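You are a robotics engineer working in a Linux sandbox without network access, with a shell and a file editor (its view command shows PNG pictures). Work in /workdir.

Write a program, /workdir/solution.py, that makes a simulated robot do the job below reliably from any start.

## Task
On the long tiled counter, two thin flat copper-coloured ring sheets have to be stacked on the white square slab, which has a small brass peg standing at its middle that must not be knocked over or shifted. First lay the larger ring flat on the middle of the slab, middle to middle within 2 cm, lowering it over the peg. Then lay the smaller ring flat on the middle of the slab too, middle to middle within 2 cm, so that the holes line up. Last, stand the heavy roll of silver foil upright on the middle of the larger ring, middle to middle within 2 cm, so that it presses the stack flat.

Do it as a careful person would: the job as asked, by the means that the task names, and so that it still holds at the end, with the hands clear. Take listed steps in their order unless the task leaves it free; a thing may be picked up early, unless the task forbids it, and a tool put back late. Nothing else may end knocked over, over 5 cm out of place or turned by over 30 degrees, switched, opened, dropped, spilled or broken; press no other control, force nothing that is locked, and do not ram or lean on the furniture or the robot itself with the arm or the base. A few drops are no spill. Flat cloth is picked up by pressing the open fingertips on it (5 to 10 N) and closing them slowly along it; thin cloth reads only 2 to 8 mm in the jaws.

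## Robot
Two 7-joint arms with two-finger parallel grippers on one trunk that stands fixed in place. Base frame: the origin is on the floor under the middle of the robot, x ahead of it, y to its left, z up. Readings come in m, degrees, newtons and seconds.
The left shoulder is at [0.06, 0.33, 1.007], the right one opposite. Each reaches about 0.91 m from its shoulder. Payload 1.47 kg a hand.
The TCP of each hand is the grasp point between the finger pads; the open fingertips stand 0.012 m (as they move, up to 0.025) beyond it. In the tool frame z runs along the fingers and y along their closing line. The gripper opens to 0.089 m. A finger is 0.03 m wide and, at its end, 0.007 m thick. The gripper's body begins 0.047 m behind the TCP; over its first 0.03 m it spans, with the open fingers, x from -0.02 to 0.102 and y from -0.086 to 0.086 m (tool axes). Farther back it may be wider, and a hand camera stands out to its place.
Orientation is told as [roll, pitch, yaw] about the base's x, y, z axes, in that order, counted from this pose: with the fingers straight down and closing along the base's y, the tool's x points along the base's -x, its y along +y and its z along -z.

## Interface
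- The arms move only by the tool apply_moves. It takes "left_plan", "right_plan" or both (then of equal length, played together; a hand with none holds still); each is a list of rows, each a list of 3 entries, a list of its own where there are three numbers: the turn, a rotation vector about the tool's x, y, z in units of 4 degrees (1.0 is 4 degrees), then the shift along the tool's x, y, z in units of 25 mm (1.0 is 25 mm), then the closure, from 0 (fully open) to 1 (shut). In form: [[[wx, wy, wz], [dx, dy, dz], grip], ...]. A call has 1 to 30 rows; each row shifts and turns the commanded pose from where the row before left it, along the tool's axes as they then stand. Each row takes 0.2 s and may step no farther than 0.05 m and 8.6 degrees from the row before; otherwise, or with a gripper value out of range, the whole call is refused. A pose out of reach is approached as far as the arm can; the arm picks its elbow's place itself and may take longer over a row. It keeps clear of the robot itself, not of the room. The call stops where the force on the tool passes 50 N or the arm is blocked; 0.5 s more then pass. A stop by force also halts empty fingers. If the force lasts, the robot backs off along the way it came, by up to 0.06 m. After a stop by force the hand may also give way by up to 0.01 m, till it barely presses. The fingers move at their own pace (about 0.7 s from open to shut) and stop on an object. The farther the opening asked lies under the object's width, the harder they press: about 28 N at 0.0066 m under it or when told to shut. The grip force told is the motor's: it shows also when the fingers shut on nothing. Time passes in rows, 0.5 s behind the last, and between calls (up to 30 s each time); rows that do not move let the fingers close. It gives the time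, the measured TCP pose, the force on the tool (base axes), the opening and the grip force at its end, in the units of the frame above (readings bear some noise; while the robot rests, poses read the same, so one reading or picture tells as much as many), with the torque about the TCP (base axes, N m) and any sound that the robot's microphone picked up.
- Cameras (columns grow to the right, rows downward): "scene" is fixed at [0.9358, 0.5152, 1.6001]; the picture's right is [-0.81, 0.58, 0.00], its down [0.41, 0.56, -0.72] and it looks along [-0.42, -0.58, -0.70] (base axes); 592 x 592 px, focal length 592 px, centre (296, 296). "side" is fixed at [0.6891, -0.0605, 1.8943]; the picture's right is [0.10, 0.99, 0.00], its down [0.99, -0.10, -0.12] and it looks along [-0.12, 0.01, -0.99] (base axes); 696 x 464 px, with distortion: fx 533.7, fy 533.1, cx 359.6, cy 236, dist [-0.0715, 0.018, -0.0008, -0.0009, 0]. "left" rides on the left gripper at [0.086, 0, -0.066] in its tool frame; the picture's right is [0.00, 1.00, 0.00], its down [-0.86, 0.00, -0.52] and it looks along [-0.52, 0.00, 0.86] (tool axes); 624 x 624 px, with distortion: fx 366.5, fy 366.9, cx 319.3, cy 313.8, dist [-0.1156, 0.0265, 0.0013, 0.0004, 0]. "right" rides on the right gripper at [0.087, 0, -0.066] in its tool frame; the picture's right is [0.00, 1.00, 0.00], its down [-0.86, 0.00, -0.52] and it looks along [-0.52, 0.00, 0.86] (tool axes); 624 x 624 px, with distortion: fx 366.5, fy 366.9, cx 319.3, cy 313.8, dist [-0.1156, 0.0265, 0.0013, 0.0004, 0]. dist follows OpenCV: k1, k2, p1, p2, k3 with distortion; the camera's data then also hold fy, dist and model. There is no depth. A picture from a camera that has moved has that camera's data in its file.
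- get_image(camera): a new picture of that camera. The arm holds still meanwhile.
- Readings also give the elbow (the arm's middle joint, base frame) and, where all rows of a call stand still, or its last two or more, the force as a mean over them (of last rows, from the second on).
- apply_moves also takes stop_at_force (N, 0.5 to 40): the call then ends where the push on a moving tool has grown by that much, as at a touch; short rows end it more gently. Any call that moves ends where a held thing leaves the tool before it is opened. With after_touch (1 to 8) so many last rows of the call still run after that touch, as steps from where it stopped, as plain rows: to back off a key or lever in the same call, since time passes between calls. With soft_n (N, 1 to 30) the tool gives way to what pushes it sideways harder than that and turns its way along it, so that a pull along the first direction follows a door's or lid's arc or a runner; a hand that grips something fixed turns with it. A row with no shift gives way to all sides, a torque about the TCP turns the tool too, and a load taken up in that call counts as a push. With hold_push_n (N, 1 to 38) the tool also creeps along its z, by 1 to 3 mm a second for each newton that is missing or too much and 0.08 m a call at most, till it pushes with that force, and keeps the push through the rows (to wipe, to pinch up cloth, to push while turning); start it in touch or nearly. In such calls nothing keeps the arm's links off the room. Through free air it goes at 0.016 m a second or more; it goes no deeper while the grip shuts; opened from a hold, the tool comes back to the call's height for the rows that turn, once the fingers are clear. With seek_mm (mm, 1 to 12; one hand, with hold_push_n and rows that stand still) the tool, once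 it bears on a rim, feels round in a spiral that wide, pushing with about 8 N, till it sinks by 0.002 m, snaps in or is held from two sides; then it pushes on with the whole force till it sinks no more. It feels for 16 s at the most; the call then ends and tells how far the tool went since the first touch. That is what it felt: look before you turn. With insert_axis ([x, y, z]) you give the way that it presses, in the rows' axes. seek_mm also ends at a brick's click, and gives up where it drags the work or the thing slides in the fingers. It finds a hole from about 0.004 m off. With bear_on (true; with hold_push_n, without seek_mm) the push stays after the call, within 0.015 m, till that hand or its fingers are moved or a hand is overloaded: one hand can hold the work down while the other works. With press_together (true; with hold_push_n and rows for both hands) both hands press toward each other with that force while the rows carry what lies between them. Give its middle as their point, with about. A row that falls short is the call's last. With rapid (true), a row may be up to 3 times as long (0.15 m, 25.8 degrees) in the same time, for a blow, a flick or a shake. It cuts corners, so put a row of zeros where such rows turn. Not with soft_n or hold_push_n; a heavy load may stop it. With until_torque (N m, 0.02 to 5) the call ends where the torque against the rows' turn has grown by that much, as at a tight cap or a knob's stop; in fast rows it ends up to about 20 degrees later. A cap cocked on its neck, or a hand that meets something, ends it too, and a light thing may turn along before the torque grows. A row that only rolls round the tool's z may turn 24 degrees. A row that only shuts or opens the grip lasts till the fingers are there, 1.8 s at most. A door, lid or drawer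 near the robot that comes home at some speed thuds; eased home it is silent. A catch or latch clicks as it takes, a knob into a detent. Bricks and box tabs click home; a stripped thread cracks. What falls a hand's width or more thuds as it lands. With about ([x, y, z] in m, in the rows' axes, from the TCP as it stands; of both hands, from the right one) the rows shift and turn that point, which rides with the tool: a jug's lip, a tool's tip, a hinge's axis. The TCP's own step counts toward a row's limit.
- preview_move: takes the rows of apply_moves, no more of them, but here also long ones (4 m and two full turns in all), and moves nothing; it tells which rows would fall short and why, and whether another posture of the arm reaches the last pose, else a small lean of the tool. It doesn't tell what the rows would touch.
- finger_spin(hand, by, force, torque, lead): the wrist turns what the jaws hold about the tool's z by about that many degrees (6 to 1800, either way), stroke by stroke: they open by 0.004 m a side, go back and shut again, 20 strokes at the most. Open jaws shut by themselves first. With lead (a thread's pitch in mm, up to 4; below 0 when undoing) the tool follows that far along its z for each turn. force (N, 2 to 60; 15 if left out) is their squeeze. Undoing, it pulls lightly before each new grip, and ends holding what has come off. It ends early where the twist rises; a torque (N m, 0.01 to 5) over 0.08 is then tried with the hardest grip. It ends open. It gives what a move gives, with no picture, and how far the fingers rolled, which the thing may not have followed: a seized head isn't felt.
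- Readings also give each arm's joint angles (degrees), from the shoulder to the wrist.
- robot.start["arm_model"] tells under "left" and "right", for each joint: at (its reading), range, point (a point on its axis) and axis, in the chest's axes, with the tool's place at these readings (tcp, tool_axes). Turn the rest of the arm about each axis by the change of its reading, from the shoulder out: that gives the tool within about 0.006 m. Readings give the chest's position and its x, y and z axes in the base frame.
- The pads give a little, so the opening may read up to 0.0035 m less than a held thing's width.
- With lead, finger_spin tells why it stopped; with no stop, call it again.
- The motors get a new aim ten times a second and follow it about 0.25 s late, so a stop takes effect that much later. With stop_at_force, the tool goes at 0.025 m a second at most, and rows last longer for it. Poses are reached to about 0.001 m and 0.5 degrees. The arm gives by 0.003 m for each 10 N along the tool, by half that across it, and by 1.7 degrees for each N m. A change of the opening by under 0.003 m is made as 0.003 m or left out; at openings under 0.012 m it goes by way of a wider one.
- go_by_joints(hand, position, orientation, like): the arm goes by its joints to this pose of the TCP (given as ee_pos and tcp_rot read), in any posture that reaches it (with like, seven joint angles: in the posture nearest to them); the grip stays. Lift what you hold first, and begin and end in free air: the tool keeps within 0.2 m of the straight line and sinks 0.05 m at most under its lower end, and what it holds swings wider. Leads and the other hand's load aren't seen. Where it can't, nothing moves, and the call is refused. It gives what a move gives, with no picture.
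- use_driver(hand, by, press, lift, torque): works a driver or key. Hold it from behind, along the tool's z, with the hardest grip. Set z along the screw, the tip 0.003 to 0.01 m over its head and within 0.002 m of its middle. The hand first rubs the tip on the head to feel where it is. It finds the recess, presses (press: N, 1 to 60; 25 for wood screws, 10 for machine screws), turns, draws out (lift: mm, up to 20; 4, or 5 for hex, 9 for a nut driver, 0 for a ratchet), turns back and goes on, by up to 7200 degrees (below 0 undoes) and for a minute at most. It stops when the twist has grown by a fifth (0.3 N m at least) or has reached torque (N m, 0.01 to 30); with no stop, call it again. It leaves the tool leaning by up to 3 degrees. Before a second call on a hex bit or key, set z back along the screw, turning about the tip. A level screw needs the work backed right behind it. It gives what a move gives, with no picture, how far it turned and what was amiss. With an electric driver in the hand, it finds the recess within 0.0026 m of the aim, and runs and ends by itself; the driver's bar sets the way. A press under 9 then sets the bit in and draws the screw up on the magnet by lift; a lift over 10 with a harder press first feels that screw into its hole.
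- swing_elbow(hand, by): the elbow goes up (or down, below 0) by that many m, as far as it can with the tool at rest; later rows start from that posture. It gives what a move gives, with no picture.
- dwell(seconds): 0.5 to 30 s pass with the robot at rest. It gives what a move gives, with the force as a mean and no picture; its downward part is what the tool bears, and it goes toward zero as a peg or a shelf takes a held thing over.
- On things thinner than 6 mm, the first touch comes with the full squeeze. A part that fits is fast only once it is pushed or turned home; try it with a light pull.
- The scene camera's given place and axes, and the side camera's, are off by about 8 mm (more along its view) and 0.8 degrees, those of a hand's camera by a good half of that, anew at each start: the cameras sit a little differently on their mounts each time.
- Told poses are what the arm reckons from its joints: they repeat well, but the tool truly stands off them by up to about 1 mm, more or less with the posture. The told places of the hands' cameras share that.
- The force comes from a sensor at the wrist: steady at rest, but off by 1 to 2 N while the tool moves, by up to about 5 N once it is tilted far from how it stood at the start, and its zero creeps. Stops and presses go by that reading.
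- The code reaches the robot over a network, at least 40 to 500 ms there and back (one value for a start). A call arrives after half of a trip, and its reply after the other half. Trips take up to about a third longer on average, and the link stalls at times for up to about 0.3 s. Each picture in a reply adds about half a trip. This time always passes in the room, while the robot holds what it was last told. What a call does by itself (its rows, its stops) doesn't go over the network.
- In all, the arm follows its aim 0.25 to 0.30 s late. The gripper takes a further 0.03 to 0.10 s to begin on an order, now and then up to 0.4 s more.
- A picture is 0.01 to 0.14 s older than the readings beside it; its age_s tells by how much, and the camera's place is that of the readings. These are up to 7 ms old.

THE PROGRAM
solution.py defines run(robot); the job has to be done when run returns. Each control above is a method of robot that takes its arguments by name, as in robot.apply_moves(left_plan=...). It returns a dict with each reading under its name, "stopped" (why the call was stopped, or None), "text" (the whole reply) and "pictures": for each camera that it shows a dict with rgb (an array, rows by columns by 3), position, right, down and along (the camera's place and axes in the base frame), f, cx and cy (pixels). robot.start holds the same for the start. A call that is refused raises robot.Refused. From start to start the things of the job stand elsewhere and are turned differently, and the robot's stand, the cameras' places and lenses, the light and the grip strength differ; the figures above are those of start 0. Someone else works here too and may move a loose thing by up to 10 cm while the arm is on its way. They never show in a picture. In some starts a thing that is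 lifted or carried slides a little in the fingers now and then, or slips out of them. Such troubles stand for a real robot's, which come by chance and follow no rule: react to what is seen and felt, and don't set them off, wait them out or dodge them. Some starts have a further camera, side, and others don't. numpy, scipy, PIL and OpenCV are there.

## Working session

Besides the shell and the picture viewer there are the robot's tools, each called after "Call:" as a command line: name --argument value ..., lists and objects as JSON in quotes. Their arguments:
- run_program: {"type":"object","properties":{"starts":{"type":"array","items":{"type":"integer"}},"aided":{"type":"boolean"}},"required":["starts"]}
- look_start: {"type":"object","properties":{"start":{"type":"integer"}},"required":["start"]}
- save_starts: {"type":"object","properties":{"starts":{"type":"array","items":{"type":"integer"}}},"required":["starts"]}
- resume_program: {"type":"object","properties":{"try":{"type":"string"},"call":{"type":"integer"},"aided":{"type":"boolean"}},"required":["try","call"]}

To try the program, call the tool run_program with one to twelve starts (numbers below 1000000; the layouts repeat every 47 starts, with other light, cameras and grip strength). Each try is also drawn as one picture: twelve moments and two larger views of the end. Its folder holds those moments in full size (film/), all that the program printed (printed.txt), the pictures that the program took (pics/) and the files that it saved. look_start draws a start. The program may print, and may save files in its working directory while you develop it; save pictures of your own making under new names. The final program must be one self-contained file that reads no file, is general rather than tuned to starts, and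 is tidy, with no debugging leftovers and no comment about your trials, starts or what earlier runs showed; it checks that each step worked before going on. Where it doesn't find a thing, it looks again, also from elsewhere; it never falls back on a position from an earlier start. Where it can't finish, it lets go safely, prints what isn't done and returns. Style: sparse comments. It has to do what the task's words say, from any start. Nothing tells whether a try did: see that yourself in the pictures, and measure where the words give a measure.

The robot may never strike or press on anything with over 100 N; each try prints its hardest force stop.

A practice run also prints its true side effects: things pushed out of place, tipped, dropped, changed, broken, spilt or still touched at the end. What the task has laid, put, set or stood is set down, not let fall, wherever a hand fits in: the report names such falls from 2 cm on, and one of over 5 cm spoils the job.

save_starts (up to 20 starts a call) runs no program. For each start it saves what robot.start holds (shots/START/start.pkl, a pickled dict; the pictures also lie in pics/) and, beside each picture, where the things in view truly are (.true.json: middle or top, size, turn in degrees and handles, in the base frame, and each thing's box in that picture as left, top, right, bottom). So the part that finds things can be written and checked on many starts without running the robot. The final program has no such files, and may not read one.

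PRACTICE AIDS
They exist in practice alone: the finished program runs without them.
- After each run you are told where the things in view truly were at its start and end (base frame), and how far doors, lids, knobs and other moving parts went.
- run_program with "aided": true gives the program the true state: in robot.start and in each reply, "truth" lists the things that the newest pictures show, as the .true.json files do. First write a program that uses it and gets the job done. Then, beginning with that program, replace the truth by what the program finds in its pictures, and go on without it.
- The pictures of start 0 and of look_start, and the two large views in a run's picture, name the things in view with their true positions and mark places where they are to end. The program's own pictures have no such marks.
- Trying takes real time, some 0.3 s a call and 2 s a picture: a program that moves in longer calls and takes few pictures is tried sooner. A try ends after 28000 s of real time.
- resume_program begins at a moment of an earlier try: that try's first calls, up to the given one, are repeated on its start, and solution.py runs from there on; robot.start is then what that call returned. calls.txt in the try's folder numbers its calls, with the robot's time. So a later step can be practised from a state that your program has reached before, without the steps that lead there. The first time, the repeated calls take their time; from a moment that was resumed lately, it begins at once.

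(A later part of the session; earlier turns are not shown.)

```bash
cd /workdir && ls && ls src dev && wc -l src/* && cat src/a_vision.py
```

```text
dev
geo.py
lst.py
mont.py
pics
runs
shots
solution.py
src
start0
dev:
build.sh
cal.pkl
dbg.py
e1.py
e2.py
e3.py
e4.py
e5.py
e6.py
e7.py
fing.pkl
lib.py
mk.sh
mp.py
p1.py
p2.py
sol.py
t1.py
t2.py
t3.py
t4.py
t5.py
t6.py
t7.py
v0.py
v1.py
v2.py

src:
a_vision.py
b_arm.py
c_plan.py
d_job.py
  307 src/a_vision.py
  145 src/b_arm.py
  307 src/c_plan.py
  412 src/d_job.py
 1171 total
"""Stack two copper rings and a roll of foil over the peg on the slab."""
from collections import namedtuple

import cv2
import numpy as np
from scipy.ndimage import distance_transform_edt, gaussian_filter1d, map_coordinates
from scipy.optimize import least_squares
from scipy.spatial.transform import Rotation

Part = namedtuple('Part', 'name outer inner height')
LARGE = Part('large ring', 0.0497, 0.026, 0.003)
SMALL = Part('small ring', 0.0357, 0.010, 0.003)
ROLL = Part('foil roll', 0.050, 0.0175, 0.065)
PEG = Part('peg', 0.007, 0.0, 0.021)
PARTS = (LARGE, SMALL, ROLL)
SLAB_HALF = np.array([0.13, 0.10])
SLAB_HEIGHT = 0.012

UP = np.array([0.0, 0.0, 1.0])
DOWN = np.diag([-1.0, 1.0, -1.0])
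OPEN = 0.089

# A part's place: the middle of its top face and that face's normal.
Place = namedtuple('Place', 'top normal')


class Trouble(Exception):
    """A step did not work."""


def norm(v):
    return np.linalg.norm(v, axis=-1)


def unit(v):
    return np.asarray(v, float) / max(norm(v), 1e-9)


def heading(degrees):
    return np.array([np.cos(np.radians(degrees)), np.sin(np.radians(degrees)), 0.0])


def bearing(v):
    return np.degrees(np.arctan2(v[1], v[0]))


def flat(v):
    return np.array([v[0], v[1], 0.0])


def at_height(v, z):
    return np.array([v[0], v[1], z])


def tilt_of(normal):
    return np.degrees(np.arccos(np.clip(normal[2], -1, 1)))


def axes_of(normal):
    x, y, z = normal
    return np.array([[1 - x * x / (1 + z), -x * y / (1 + z), x],
                     [-x * y / (1 + z), 1 - y * y / (1 + z), y],
                     [-x, -y, z]])


def leaning(toward, degrees):
    return UP * np.cos(np.radians(degrees)) - heading(toward) * np.sin(np.radians(degrees))


def circle(count):
    angle = np.arange(count) * 2 * np.pi / count
    return np.column_stack([np.cos(angle), np.sin(angle), 0 * angle])


# ---------------------------------------------------------------- seeing

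class View:
    def __init__(self, picture):
        rgb = np.asarray(picture['rgb'], np.float32)
        self.position = np.array(picture['position'], float)
        self.axes = np.column_stack([picture['right'], picture['down'], picture['along']])
        self.focal = np.array([picture['f'], picture.get('fy', picture['f'])], float)
        self.middle = np.array([picture['cx'], picture['cy']], float)
        self.dist = np.array(picture.get('dist', np.zeros(5)), float)
        grey = rgb.mean(axis=2)
        low, high = np.percentile(grey, [55, 90])
        white = np.median(rgb[(grey >= low) & (grey <= high)], axis=0)
        red, green, blue = np.moveaxis(rgb / white, 2, 0)
        self.grey = (red + green + blue) / 3
        self.blue = blue
        self.brown = red - blue
        self.warm = (red - blue) / (red + blue + 0.1)
        self.yellow = (green - blue - 0.6 * (red - green)) / (self.grey + 0.05)

    def pixels(self, local):
        depth = np.where(local[..., 2] > 0.01, local[..., 2], np.nan)
        x, y = local[..., 0] / depth, local[..., 1] / depth
        k1, k2, p1, p2, k3 = self.dist
        r = x * x + y * y
        gain = np.where(r < 3, 1 + r * (k1 + r * (k2 + r * k3)), np.nan)
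        bent = [x * gain + 2 * p1 * x * y + p2 * (r + 2 * x * x), y * gain + 2 * p2 * x * y + p1 * (r + 2 * y * y)]
        return np.nan_to_num(self.middle + self.focal * np.stack(bent, -1), nan=-99)

    def project(self, points):
        return self.pixels((points - self.position) @ self.axes)

    def sample(self, layer, points):
        return read(layer, self.project(points))


def read(layer, pixels):
    return map_coordinates(layer, [pixels[..., 1], pixels[..., 0]], order=1, cval=np.nan)


def peaks(profiles, border):
    """Place and worth of each row's highest point, between its samples."""
    rows = np.arange(len(profiles))
    values = np.nan_to_num(profiles)
    best = values[:, border:-border].argmax(axis=1) + border
    before, top, after = (values[rows, best + k] for k in (-1, 0, 1))
    good = (top > before) & (top >= after) & np.isfinite(profiles).all(axis=1)
    return best, 0.5 * (before - after) / np.minimum(before - 2 * top + after, -1e-9), good


def finger_outline():
    """Points on the open fingers' outline as the hand camera sees it, with the way out of the finger."""
    edges = [((-11, 0, 9.6), (11, 0, 9.6), (0, 0, 1)), ((-14, 0, 6), (-14, 0, -20), (-1, 0, 0)),
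             ((16, 2.3, 8.9), (16, 5.7, 8.9), (0, 0, 1)), ((16, 7, 7), (16, 7, -5), (0, 1, 0)),
             ((16, 8.2, -10), (16, 8.2, -27), (0, 1, 0))]
    points = np.vstack([np.linspace(a, b, 10) for a, b, _ in edges]) / 1000 + [0, 0.0444, 0]
    out = np.repeat([o for _, _, o in edges], 10, axis=0)
    return np.vstack([points, points * [1, -1, 1]]), np.vstack([out, out * [1, -1, 1]])


def fit_mount(view, position, axes):
    """The hand camera's true place in the tool frame, from where it sees the open fingers."""
    points, out = finger_outline()

    def seen(x, where):
        return view.pixels((where - position - x[:3]) @ (Rotation.from_rotvec(x[3:]).as_matrix() @ axes))

    light = np.log(cv2.GaussianBlur(view.grey, (0, 0), 0.8) + 0.1)
    centre = seen(np.zeros(6), points)
    tangent = np.gradient(centre.reshape(-1, 10, 2), axis=1).reshape(-1, 2)
    across = tangent[:, ::-1] * [1, -1] / norm(tangent)[:, None]
    across *= np.sign(((seen(np.zeros(6), points + out * 0.001) - centre) * across).sum(axis=1))[:, None]
    steps = np.arange(-9, 10) * 0.0015
    shifts = np.stack(np.meshgrid(steps, steps, steps), -1).reshape(-1, 1, 3)
    pixels = view.pixels((points - position - shifts) @ axes)
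    contrast = np.nan_to_num(read(light, pixels + 4 * across) - read(light, pixels - 4 * across))
    x = np.r_[shifts[contrast.mean(axis=1).argmax(), 0], 0, 0, 0]
    for reach in (9, 7, 4):
        steps = np.arange(-reach, reach + 0.1, 0.5)
        centre = seen(x, points)
        profiles = read(view.grey, centre[:, None] + steps[:, None] * across[:, None])
        slope = gaussian_filter1d(profiles, 1.5, axis=1, order=1)
        best, fraction, good = peaks(slope, 2)
        good &= np.nan_to_num(slope).max(axis=1) > 0.03
        edge = centre + (steps[best] + 0.5 * fraction)[:, None] * across

        def misses(x):
            off = ((seen(x, points) - edge) * across).sum(axis=1)[good]
            return np.r_[off, x[:3] / 0.004, x[3:] / 0.0007]

        x = x + least_squares(lambda d: misses(x + d), np.zeros(6), loss='soft_l1', f_scale=0.7, x_scale=0.001).x
    if (abs(misses(x)[:-6]) < 1.5).sum() < 0.7 * len(points):
        return None
    return position + x[:3], Rotation.from_rotvec(x[3:]).as_matrix() @ axes


def band_mean(layer, known, inner, outer, step):
    size = int(outer / step) + 1
    radius = np.hypot(*np.mgrid[-size:size + 1, -size:size + 1]) * step
    kernel = np.clip((outer - radius) / step + 0.5, 0, 1) * (np.clip((radius - inner) / step + 0.5, 0, 1) if inner else 1)
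    kernel = (kernel / kernel.sum()).astype(np.float32)
    return cv2.filter2D(np.where(known, layer, 0).astype(np.float32), -1, kernel, borderType=cv2.BORDER_CONSTANT)


def spot(view, part, centre, half, step=0.002, normal=UP):
    """The likeliest middle of a part on a plane, and how well it matches, up to 1."""
    a, b = np.mgrid[-half[0]:half[0]:step, -half[1]:half[1]:step]
    grid = centre + np.stack([a, b, 0 * a], -1) @ axes_of(normal).T
    pixels = view.project(grid)
    warm = read(view.warm, pixels)
    known = np.isfinite(warm)
    copper = np.clip((warm - 0.10) / 0.12, 0, 1)

    def mean(layer, inner, outer):
        return band_mean(layer, known, inner, outer, step)

    if part is PEG:
        brass = np.clip((read(view.yellow, pixels) - 0.1) / 0.2, 0, 1) * copper
        bright = np.clip(read(view.grey, pixels) / 0.6, 0, 1)
        score = mean(brass, 0, 0.007) * mean(bright, 0.018, 0.024) - 2 * mean(brass, 0.018, 0.034)
    elif part is ROLL:
        card = np.clip((warm - 0.04) / 0.1, 0, 1)
        dark = np.clip((0.65 - read(view.grey, pixels)) / 0.2, 0, 1)
        plain = np.clip((read(view.grey, pixels) - 0.1) / 0.2, 0, 1) * (1 - card)
        score = mean(card, 0.015, 0.019) * mean(dark, 0, 0.012) * mean(plain, 0.026, 0.040) ** 2
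    else:
        bright = np.clip((read(view.grey, pixels) - 0.2) / 0.15, 0, 1)
        score = (mean(copper * bright, part.inner + 0.003, part.outer - 0.003)
                 - 0.7 * mean(copper, max(0, part.inner - 0.012), part.inner - 0.003)
                 - mean(copper, part.outer + 0.003, part.outer + 0.010))
    best = np.unravel_index(score.argmax(), score.shape)
    return grid[best], float(score[best])


def trace(view, part, place, reach):
    """Sight lines that graze a part's rims, each with its rim's radius and depth under the top."""
    spokes = circle(90) @ axes_of(place.normal).T
    steps = np.arange(-reach - 0.002, reach + 0.002, 0.00025)
    rows, found = np.arange(len(spokes)), []
    for radius, out in [(part.inner, 1)] if part is ROLL else [(part.outer, 1), (part.inner, -1)]:
        wall_shows = ((view.position - place.top - radius * spokes) * spokes).sum(axis=1) * out > 0
        depth = np.where(wall_shows & (part is not ROLL), part.height, 0)
        rim = place.top - depth[:, None] * place.normal
        pixels = view.project(rim[:, None] + spokes[:, None] * (radius + out * steps)[:, None])
        warm = read(view.warm, pixels)
        if part is ROLL:
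            brown = gaussian_filter1d(read(view.brown, pixels), 3, axis=1)
            best, fraction, good = peaks(brown, 8)
            good &= (warm[rows, best] > 0.2) & (brown[rows, best] > 1.1 * brown[rows, best - 8])
        else:
            blue = read(view.blue, pixels)
            best, fraction, good = peaks(gaussian_filter1d(blue, 2, axis=1, order=1), 8)
            good &= (warm[rows, best - 8] > 0.15) & (blue[rows, best + 8] > 1.25 * blue[rows, best - 8])
            good &= warm[rows, best + 8] < warm[rows, best - 8] - 0.08
        points = rim + spokes * (radius + out * (steps[best] + 0.00025 * fraction))[:, None]
        found.append(np.column_stack([points - view.position, 0 * depth + radius, depth])[good])
    return np.vstack(found), len(found) * len(spokes)


def fit_part(view, part, guess, freedom=3, reach=0.006):
    """Fit a ring or the roll's core: 2 keeps it in its plane, 3 frees its height, 5 its tilt too."""
    place = guess
    for span in (reach, 0.003, 0.002):
        lines, count = trace(view, part, place, span)
        if len(lines) < 0.25 * count:
            return None
        frame = axes_of(place.normal)

        def moved(x):
            x = np.r_[x, np.zeros(5 - len(x))]
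            return Place(place.top + frame @ x[:3], unit(frame @ [x[3] * 20, x[4] * 20, 1]))

        def misses(x):
            top, normal = moved(x)
            far = ((top - view.position) @ normal - lines[:, 4]) / (lines[:, :3] @ normal)
            hit = view.position + lines[:, :3] * far[:, None] + lines[:, 4:] * normal
            return np.r_[norm(hit - top) - lines[:, 3], 0.01 * x]

        fit = least_squares(misses, np.zeros(freedom), loss='cauchy', f_scale=0.0005, x_scale=0.001)
        place = moved(fit.x)
    return place if (abs(fit.fun[:-freedom]) < 0.0007).sum() > 0.33 * count else None


def fit_peg(view, top):
    """Move a model of the peg until its outline covers the brass in the picture."""
    rim = circle(24)
    model = np.vstack([rim * PEG.outer - UP * PEG.height, rim * PEG.outer - UP * 0.007, rim * 0.0038 - UP * 0.001])

    def outline(top):
        shape = cv2.moments(cv2.convexHull(view.project(top + model).astype(np.float32)))
        return np.array([shape['m10'], shape['m01']]) / max(shape['m00'], 1e-6), shape['m00']

    middle, area = outline(top)
    yellow = cv2.GaussianBlur(view.yellow, (0, 0), 0.7)
    near = np.hypot(*(np.indices(yellow.shape)[::-1] - middle[:, None, None])) < 1.3 * np.sqrt(area)
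    if area < 30 or near.sum() < 3 * area:
        return None
    level = np.percentile(yellow[near], 92)
    count, labels, stats, _ = cv2.connectedComponentsWithStats((near & (yellow > 0.45 * level)).astype(np.uint8))
    if count < 2 or level < 0.2:
        return None
    blob = np.argwhere(labels == 1 + stats[1:, cv2.CC_STAT_AREA].argmax())[:, ::-1]
    shape = cv2.moments(cv2.convexHull(blob.astype(np.float32)))
    if not 0.75 < shape['m00'] / area < 1.25:
        return None
    target = np.array([shape['m10'], shape['m01']]) / shape['m00']
    fit = least_squares(lambda x: outline(top + flat(x) / 1000)[0] - target, np.ones(2), diff_step=0.1)
    return top + flat(fit.x) / 1000


def slide_to(view, point, z):
    return view.position + (point - view.position) * (z - view.position[2]) / (point[2] - view.position[2])


def slab_turn(views, middle):
    """The bearing of the slab's long side, from the edges that the pictures show round its middle."""
    along = np.linspace(-0.9, 0.9, 19)[:, None, None]
    across = np.arange(-0.02, 0.021, 0.002)[None, :, None]

    def contrast(view, turn):
        total = 0
        for side in range(4):
            out, way = heading(turn + 90 * side), heading(turn + 90 * side + 90)
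            points = middle + out * (SLAB_HALF[side % 2] + across) + way * SLAB_HALF[1 - side % 2] * along
            step = -np.diff(view.sample(view.grey, points), axis=1)
            total += np.clip(np.nan_to_num(step), -0.04, 0.04).mean(axis=0).max()
        return total

    return max(range(0, 180, 2), key=lambda turn: sum(contrast(view, turn) for view in views))


def looks_bare(view, points):
    return (view.sample(view.grey, points) > 0.6) & (abs(view.sample(view.warm, points)) < 0.12)
```

```bash
cd /workdir && cat src/b_arm.py src/c_plan.py
```

```text
# ---------------------------------------------------------------- moving

SHOULDERS = {'left': np.array([0.06, 0.33, 1.007]), 'right': np.array([0.06, -0.33, 1.007])}


class Pose(namedtuple('Pose', 'at yaw up')):
    """A tool pose: the TCP, the unwrapped turn, and the direction opposite to the fingers."""

    @property
    def axes(self):
        c, s, _ = heading(self.yaw)
        return axes_of(self.up) @ np.array([[c, -s, 0], [s, c, 0], [0, 0, 1]]) @ DOWN

    def points(self, local):
        return self.at + local @ self.axes.T

    def shifted(self, by):
        return self._replace(at=self.at + by)

    def back(self, distance):
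        return self.shifted(self.up * distance)

    def toward(self, goal, step, turn):
        angle = abs(goal.yaw - self.yaw) + np.degrees(norm(goal.up - self.up)) * 1.1
        count = max(1, int(np.ceil(max(norm(goal.at - self.at) / step, angle / turn))))
        return [Pose(self.at + (goal.at - self.at) * t, self.yaw + (goal.yaw - self.yaw) * t,
                     unit(self.up + (goal.up - self.up) * t)) for t in np.arange(1, count + 1) / count]


def pose_with(local, point, yaw, up):
    """The pose that brings a point of the tool frame to a point of the room."""
    return Pose(point - Pose(0, yaw, up).axes @ local, yaw, up)


def tip_length(opening):
    """The fingers swing on links, so their tips move out as they close."""
    return np.sqrt(0.055 ** 2 - (opening / 2 - 0.009) ** 2) - 0.030


def azimuth(hand, point):
    return bearing(point - SHOULDERS[hand])


def reaches(hand, *poses, spare=0.006):
    for pose in poses:
        wrist = pose.back(0.247).at - SHOULDERS[hand]
        along = wrist @ pose.up
        stretch = np.hypot(along, norm(wrist - along * pose.up) - 0.076)
        if stretch > 0.6489 - spare or not 30 < azimuth(hand, pose.at) - pose.yaw < 330:
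            return False
    return True


class Arm:
    def __init__(self, robot, name):
        self.robot, self.name, self.state = robot, name, robot.start
        self.opening = OPEN
        self.grip, self.origin, self.lost = None, None, False
        roll_sense = np.sign(robot.start['arm_model'][name]['axis'][-1][2])
        wrist_roll = roll_sense * self.reading('joint angles')[-1]
        self.pose = self.measured(azimuth(name, self.reading('ee_pos')) - 180 + wrist_roll)
        self.mount, self.calibrated = None, False

    def reading(self, key):
        return np.array(self.state[f'{self.name}_{key}'], float)

    @property
    def width(self):
        return float(self.reading('gripper_width'))

    def measured(self, near_yaw=None):
        near_yaw = self.pose.yaw if near_yaw is None else near_yaw
        turned = Rotation.from_euler('xyz', self.reading('tcp_rot'), degrees=True).as_matrix()
        yaw = bearing(axes_of(turned[:, 2]).T @ turned[:, 0])
        return Pose(self.reading('ee_pos'), near_yaw + (yaw - near_yaw + 180) % 360 - 180, turned[:, 2])

    def view_of(self, picture):
        view, tool = View(picture), self.measured()
        if not self.calibrated:
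            told = tool.axes.T @ (view.position - tool.at), tool.axes.T @ view.axes
            fitted = fit_mount(view, *told) if self.width > OPEN - 0.001 else None
            self.mount, self.calibrated = fitted or told, fitted is not None
        view.position, view.axes = tool.points(self.mount[0]), tool.axes @ self.mount[1]
        return view

    def look(self):
        self.state = self.robot.get_image(camera=self.name)
        return self.view_of(self.state['pictures'][self.name])

    def move(self, *goals, step=0.04, turn=8.0, guard=None, opening=None, pressing=False):
        """Go through the goals; with a guard in newtons, tell whether a touch ended the move."""
        path = [self.pose]
        for goal in goals:
            path += path[-1].toward(goal, step, turn)
        openings = np.linspace(self.opening, self.opening if opening is None else opening, len(path))
        rows = [[(Rotation.from_matrix(a.axes.T @ b.axes).as_rotvec(degrees=True) / 4).tolist(),
                 (a.axes.T @ (b.at - a.at) / 0.025).tolist(), float(np.clip(1 - width / OPEN, 0, 1))]
                for a, b, width in zip(path, path[1:], openings[1:])]
        options = {'stop_at_force': guard} if guard else {}
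        for first in range(0, len(rows), 30):
            last = min(first + 30, len(rows))
            try:
                self.state = self.robot.apply_moves(**{f'{self.name}_plan': rows[first:last]}, **options)
            except self.robot.Refused as refusal:
                raise Trouble(f'a move was refused: {refusal}') from refusal
            self.opening = openings[last]
            stopped = self.state['stopped']
            short = self.follow(path[last], stopped, pressing)
            if stopped and 'left the tool' in stopped:
                if self.grip:
                    self.grip, self.lost = None, True
                    raise Trouble('it slipped out of the fingers')
                return self.move(*goals[-1:], step=step, turn=turn, guard=guard, opening=opening, pressing=pressing)
            if stopped and guard:
                return True
            if stopped or short:
                raise Trouble(f'the {self.name} arm did not get there: {stopped or "out of reach"}')
        return False

    def follow(self, aim, stopped, pressing):
        """Rows count from the commanded pose, which is steadier than its reading: keep track of it."""
        if pressing and not stopped:
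            self.pose = aim
            return False
        actual = self.measured(aim.yaw)
        miss = actual.at - aim.at
        if abs(actual.yaw - aim.yaw) > 1.5 or norm(actual.up - aim.up) > 0.025:
            aim = actual._replace(at=aim.at)
        self.pose = aim.shifted(miss if stopped or norm(miss) > 0.0015 else 0.3 * miss)
        return norm(miss) > 0.015

    def shift(self, by, **options):
        return self.move(self.pose.shifted(by), **options)

    def set_fingers(self, opening, rows=1):
        self.move(*[self.pose] * rows, opening=opening, pressing=True)

    def settle_on(self, goal):
        self.move(goal, step=0.012)
        for _ in range(2):
            miss = goal.at - self.measured().at
            if norm(miss * [1, 1, 0.6]) > 0.0008:
                self.shift(miss)


# ---------------------------------------------------------------- planning

# How a part lies in the hand: the opening, and its top's middle and normal in the tool frame.
Grip = namedtuple('Grip', 'part opening top normal')
Grasp = namedtuple('Grasp', 'cost hand grip pose')
Delivery = namedtuple('Delivery', 'cost lean beside over')
Relay = namedtuple('Relay', 'hand grip pose end')
Drag = namedtuple('Drag', 'hand opening pose end')

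HELD_WIDTH = {LARGE: (0.017, 0.032), SMALL: (0.061, 0.074), ROLL: (0.031, 0.043)}
STANDOFF = {LARGE: 0.014, SMALL: 0.014, ROLL: 0.045}
SPINS = range(45, 316, 15)


def grips_for(part, lean=0):
    """The small ring is pinched across; the others by their wall, with one finger in the hole."""
    if part is SMALL:
        return [Grip(part, 0.079, np.array([0, 0, tip_length(0.079) - part.height]), -UP)]
    if part is LARGE:
        opening, offset, depth = 0.042, 0.036, tip_length(0.042) - part.height
    else:
        opening, offset, depth = roll_opening(lean), 0.032, -0.013
    return [Grip(part, opening, np.array([0, side * offset, depth]), -UP) for side in (1, -1)]


def roll_opening(lean):
    """The opening that leaves the inner finger free in the core of the upright roll."""
    return min(OPEN, 0.057 + 0.094 * np.tan(np.radians(lean)))


def outward_spin(grip):
    """The turn of the hand with which leaning gains most reach and tips the part onto its near edge."""
    return 180 if grip.part is SMALL else 90 if grip.top[1] > 0 else 270


def hand_points(opening):
    half, tip = opening / 2, tip_length(opening)
    knuckle = max(half + 0.042, 0.06)
    boxes = [((-0.016, 0, 0.016), (half, half + 0.008), (tip, tip - 0.02, tip - 0.04)),
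             ((-0.018, 0.018), (half + 0.02,), (tip - 0.041,)),
             ((-0.02, 0.02), (0.015, 0.045, knuckle), (-0.047, -0.077)),
             ((-0.04, 0, 0.04), (0, 0.03, 0.06), (-0.08, -0.12, -0.16, -0.2)),
             ((0.06, 0.102), (0, 0.025), (-0.047, -0.08))]
    points = np.vstack([np.stack(np.meshgrid(*box), -1).reshape(-1, 3) for box in boxes])
    return np.vstack([points, points * [1, -1, 1]])


def underside(grip):
    across = axes_of(-grip.normal)
    return grip.top - grip.normal * grip.part.height + circle(24) @ across.T * grip.part.outer


def loaded_points(grip):
    return np.vstack([hand_points(grip.opening), underside(grip)])


def carrying(grip, bottom, yaw, normal=UP):
    """The pose that holds a part with the middle of its underside at bottom."""
    up = unit(2 * normal - Pose(0, yaw, normal).axes @ grip.normal)
    return pose_with(grip.top - grip.normal * grip.part.height, bottom, yaw, up)


def lowest_at(pose, grip, z):
    return pose.shifted(UP * (z - pose.points(loaded_points(grip))[:, 2].min()))


class Bench:
    """What is known of the counter, and the plans that follow from it."""

    def __init__(self):
        self.counter = None
        self.turn = 0
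        self.places = {}
        self.stack = []
        self.grid = np.moveaxis(np.mgrid[0.34:0.95:0.01, -0.7:0.7:0.01, 0:1], 0, -1)[:, :, 0]
        self.bare = np.zeros(self.grid.shape[:2], bool)

    @property
    def slab(self):
        return self.counter + SLAB_HEIGHT

    @property
    def peg(self):
        return at_height(self.places[PEG].top, self.slab + PEG.height)

    @property
    def stack_top(self):
        return self.slab + sum(part.height for part in self.stack)

    def set_counter(self, z):
        rise, self.counter = z - self.counter, z
        self.places = {part: Place(top + UP * rise, normal) for part, (top, normal) in self.places.items()}

    def off_slab(self, points):
        local = (points - self.peg) @ np.column_stack([heading(self.turn), heading(self.turn + 90)])
        return norm(np.maximum(abs(local) - SLAB_HALF, 0))

    def support(self, point):
        return self.slab if self.off_slab(point) == 0 else self.counter

    def gap(self, points, *ignore):
        """The least sideways distance from the points to anything that is as high as they are."""
        gaps = [0.1]
        if 'slab' not in ignore:
            gaps.append(self.off_slab(points[points[:, 2] < self.slab + 0.003]).min(initial=0.1))
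        for part, place in self.places.items():
            if part not in ignore:
                low = points[points[:, 2] < place.top[2] + (0.008 if part is ROLL else 0.002)]
                gaps.append(norm(low[:, :2] - place.top[:2]).min(initial=1) - part.outer)
        return min(gaps)

    def path_gap(self, hand, poses, shape, *ignore):
        path = poses[:1] + [pose for a, b in zip(poses, poses[1:]) for pose in a.toward(b, 0.015, 12)]
        if not reaches(hand, *path, spare=0.003):
            return -1
        return self.gap(np.vstack([pose.points(shape) for pose in path]), *ignore)

    def lookout(self, hand, point, yaw):
        """A pose clear of everything from which the hand's camera sees the point."""
        for lean in range(0, 66, 3):
            up = leaning(azimuth(hand, point), lean)
            height = max(0.085, self.counter + 0.125 - point[2])
            pose = pose_with(np.array([0.02, 0, height / up[2]]), point, yaw, up)
            if reaches(hand, pose, spare=0.012):
                return pose
        return None

    def grasps(self, hand, part, place, lean=0):
        """The roomiest grasp for each way of gripping; leaning, the fingers tip the part as they close."""
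        toward = azimuth(hand, place.top)
        ignore = (part, 'slab') if place.top[2] - part.height > self.counter + 0.003 else (part,)
        top, up = place
        if lean:
            rim, up = heading(toward) * part.outer + UP * part.height, leaning(toward, lean)
            top = top - rim + axes_of(up) @ rim
        found = []
        for grip in grips_for(part, lean):
            shape, options = hand_points(grip.opening), []
            for spin in [outward_spin(grip)] if lean else SPINS:
                pose = pose_with(grip.top, top, toward - spin, up)
                near = pose.back(STANDOFF[part])
                above = reaches(hand, pose, near) and self.lookout(hand, place.top, pose.yaw)
                gap = self.path_gap(hand, [above, near, pose], shape, *ignore) if above else -1
                if gap > 0.005:
                    cost = abs(spin - outward_spin(grip)) / 1000 - 10 * min(gap, 0.03) + self.misfit(pose, shape)
                    options.append(Grasp(cost, hand, grip, pose))
            found += sorted(options, key=lambda option: option.cost)[:1]
        return sorted(found, key=lambda option: option.cost)

    def misfit(self, pose, shape):
        """How far the fingertips would have to dip into what lies under them."""
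        tips = pose.points(shape[shape[:, 2] == shape[:, 2].max()])
        return 200 * max(0, max(self.support(tip) - tip[2] for tip in tips) - 0.001)

    def over_peg(self, hand, grip, yaw, lean):
        part, toward, tipped = grip.part, azimuth(hand, self.peg), np.radians(lean)
        bottom = (self.peg + UP * (0.006 + part.inner * np.sin(tipped))
                  - heading(toward) * 0.4 * part.outer * (1 - np.cos(tipped)))
        return carrying(grip, bottom, yaw, leaning(toward, lean))

    def deliveries(self, hand, grip, start=None):
        """Poses beside and over the peg, the handiest first; the hand leans only as far as its reach demands."""
        part, toward, shape = grip.part, azimuth(hand, self.peg), loaded_points(grip)
        found = []
        for lean in range(0, 33):
            for spin in [outward_spin(grip) + k for k in (0, -10, 10)] if lean else SPINS:
                over = self.over_peg(hand, grip, toward - spin, lean)
                beside = over.shifted(heading(over.yaw) * (part.outer + 0.022))
                down = lowest_at(over, grip, self.stack_top + 0.004)
                poses = [self.low(beside, grip), beside, over, down, down.back(STANDOFF[part])]
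                if reaches(hand, *poses) and self.path_gap(hand, poses, shape, part, PEG, *self.stack) > 0.008:
                    effort = 2 * norm(beside.at - start.at) + abs(over.yaw - start.yaw) / 1000 if start else 0
                    found.append(Delivery(effort + lean / 20, lean, beside, over))
            if found:
                break
        return sorted(found, key=lambda delivery: delivery.cost)

    def delivery(self, hand, grip, start):
        """The best delivery that there is a low way to, and that way."""
        for delivery in self.deliveries(hand, grip, start)[:8]:
            route = self.route(hand, grip, self.low(start, grip), self.low(delivery.beside, grip))
            if route:
                return delivery._replace(cost=delivery.cost + 0.1 * len(route)), route
        return None

    def low(self, pose, grip):
        return lowest_at(pose, grip, self.stack_top + 0.007)

    def route(self, hand, grip, start, goal):
        """A low way round the roll and the peg; the roomiest one if none is roomy enough."""
        shape, ignore = loaded_points(grip), (grip.part,)
        detours = [at_height(np.add(start.at, goal.at) / 2 + radius * way, 0)
                   for radius in (0.04, 0.08, 0.12, 0.16, 0.22) for way in circle(12)]
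        detours.sort(key=lambda via: norm(flat(via - start.at)) + norm(flat(via - goal.at)))
        routes = [[goal]] + [[self.low(Pose(via, yaw, up), grip), goal] for via in detours
                             for yaw, up in (((start.yaw + goal.yaw) / 2, unit(start.up + goal.up)), start[1:], goal[1:])]
        wanted = min(0.02, 0.9 * min(self.gap(end.points(shape), *ignore) for end in (start, goal)))
        best_gap, best = 0.003, None
        for route in routes:
            gap = self.path_gap(hand, [start] + route, shape, *ignore)
            if gap > best_gap:
                best_gap, best = gap, route
                if gap >= wanted:
                    break
        return best

    def note_bare(self, view):
        self.bare |= looks_bare(view, self.grid + UP * self.counter)
        for place in self.places.values():
            self.bare |= norm((self.grid - place.top)[..., :2]) < 0.06

    def free_spots(self, part):
        """Bare places on the counter, the nearest to the part first."""
        top_only = self.bare & np.pad(self.bare, ((4, 0), (0, 0)))[:-4]  # the front face looks like the top
        roomy = distance_transform_edt(np.pad(top_only, 1))[1:-1, 1:-1] * 0.01 > part.outer + 0.03
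        spots = self.grid[::2, ::2][roomy[::2, ::2]] + UP * self.counter
        for centre in spots[np.argsort(norm(spots - self.places[part].top))]:
            near = min(norm(flat(centre - shoulder)) for shoulder in SHOULDERS.values()) < 0.72
            if near and self.gap(centre + circle(24) * part.outer, part) > 0.025:
                yield Place(centre + UP * part.height, UP)

    def best_stacking(self, hands, part, place, lean=0):
        options = []
        for hand in hands:
            for grasp in self.grasps(hand, part, place, lean):
                plan = self.delivery(hand, grasp.grip, grasp.pose)
                if plan:
                    options.append(grasp._replace(cost=grasp.cost + plan[0].cost))
        return min(options, key=lambda option: option.cost, default=None)

    def usable(self, hands, part, place, to_stack=True):
        """Whether one of the hands can take the part from there, with reach to spare."""
        for hand in hands:
            farther = place._replace(top=place.top + heading(azimuth(hand, place.top)) * 0.02)
            if self.grasps(hand, part, farther) and (not to_stack or self.best_stacking([hand], part, place)):
                return True
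        return False

    def placers(self, part):
        """The hands that can put the part over the peg with little or the least lean."""
        plans = {hand: [plan for grip in grips_for(part) for plan in self.deliveries(hand, grip)] for hand in SHOULDERS}
        leans = {hand: min(plan.lean for plan in plans[hand]) for hand in plans if plans[hand]}
        return [hand for hand in sorted(leans, key=leans.get) if leans[hand] <= max(6, min(leans.values()) + 2)]

    def relay(self, grasp, takers):
        """Where to set a part down for the other hand."""
        _, hand, grip, start = grasp
        for place in self.free_spots(grip.part):
            if self.usable(takers, grip.part, place):
                toward = azimuth(hand, place.top)
                for spin in sorted(SPINS, key=lambda spin: abs(toward - spin - start.yaw))[:10]:
                    pose = pose_with(grip.top, place.top, toward - spin, UP)
                    poses = [pose.back(max(0.03, STANDOFF[grip.part])), pose]
                    if (reaches(hand, *poses) and self.path_gap(hand, poses, hand_points(grip.opening), grip.part) > 0.015
                            and self.route(hand, grip, self.low(start, grip), self.low(pose, grip))):
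                        return Relay(hand, grip, start, pose)
        return None

    def hooks(self, hand, part):
        """Leaning poses with the corner of a fingertip in a ring's hole."""
        top = self.places[part].top
        toward, floor = azimuth(hand, top), at_height(top, self.support(top))
        opening, sides = (0.014, [0]) if part is LARGE else (0.042, [0.0245, -0.0245])
        found = []
        for side in sides:
            corner = np.array([-0.015, side, tip_length(opening)])
            for lean in range(25, 61, 2):
                pose = pose_with(corner, floor, toward - 180, leaning(toward, lean))
                above = reaches(hand, pose, pose.shifted(UP * 0.014)) and self.lookout(hand, top, pose.yaw)
                if above:
                    ignore = (part, 'slab') if floor[2] > self.counter else (part,)
                    if self.path_gap(hand, [above, pose.shifted(UP * 0.014), pose], hand_points(opening), *ignore) > 0.005:
                        found.append((lean, hand, opening, pose))
                    break
        return found

    def drag(self, part, takers, to_stack):
        """A straight pull that brings a ring to where one of the takers can pinch it."""
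        top = self.places[part].top
        hooks = sorted((hook for hand in SHOULDERS for hook in self.hooks(hand, part)), key=lambda hook: hook[0])
        rim = at_height(top, self.counter) + circle(24) * part.outer
        room = min(0.012, 0.8 * self.gap(rim, part))
        for place in self.free_spots(part) if hooks else []:
            way = flat(place.top - top)
            if min(self.gap(rim + way * t, part) for t in np.linspace(0, 1, 16)) < room:
                continue
            for _, hand, opening, start in hooks:
                end = start.shifted(way + unit(way) * (part.inner - 0.005 - opening / 2 * (part is LARGE)))
                above = self.lookout(hand, place.top, end.yaw)
                if (above and self.path_gap(hand, [start, end, end.shifted(UP * 0.014), above], hand_points(opening), part) > 0.008
                        and self.usable(takers, part, place, to_stack)):
                    return Drag(hand, opening, start, end)
        return None

    def next_step(self, part):
        """The grasp for stacking the part, or else a relay or a drag that brings it within reach."""
        place, placers = self.places[part], self.placers(part)
        others = [hand for hand in SHOULDERS if hand not in placers]
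        for lean in (0, 4, 8, 12, 16) if part is ROLL else (0,):
            relays = (self.relay(grasp, placers) for hand in others for grasp in self.grasps(hand, part, place, lean))
            step = (self.best_stacking(placers, part, place, lean) or next(filter(None, relays), None)
                    or self.best_stacking(others, part, place, lean))
            if step:
                return step
        return None if part is ROLL else self.drag(part, placers, True) or self.drag(part, others, False)
```

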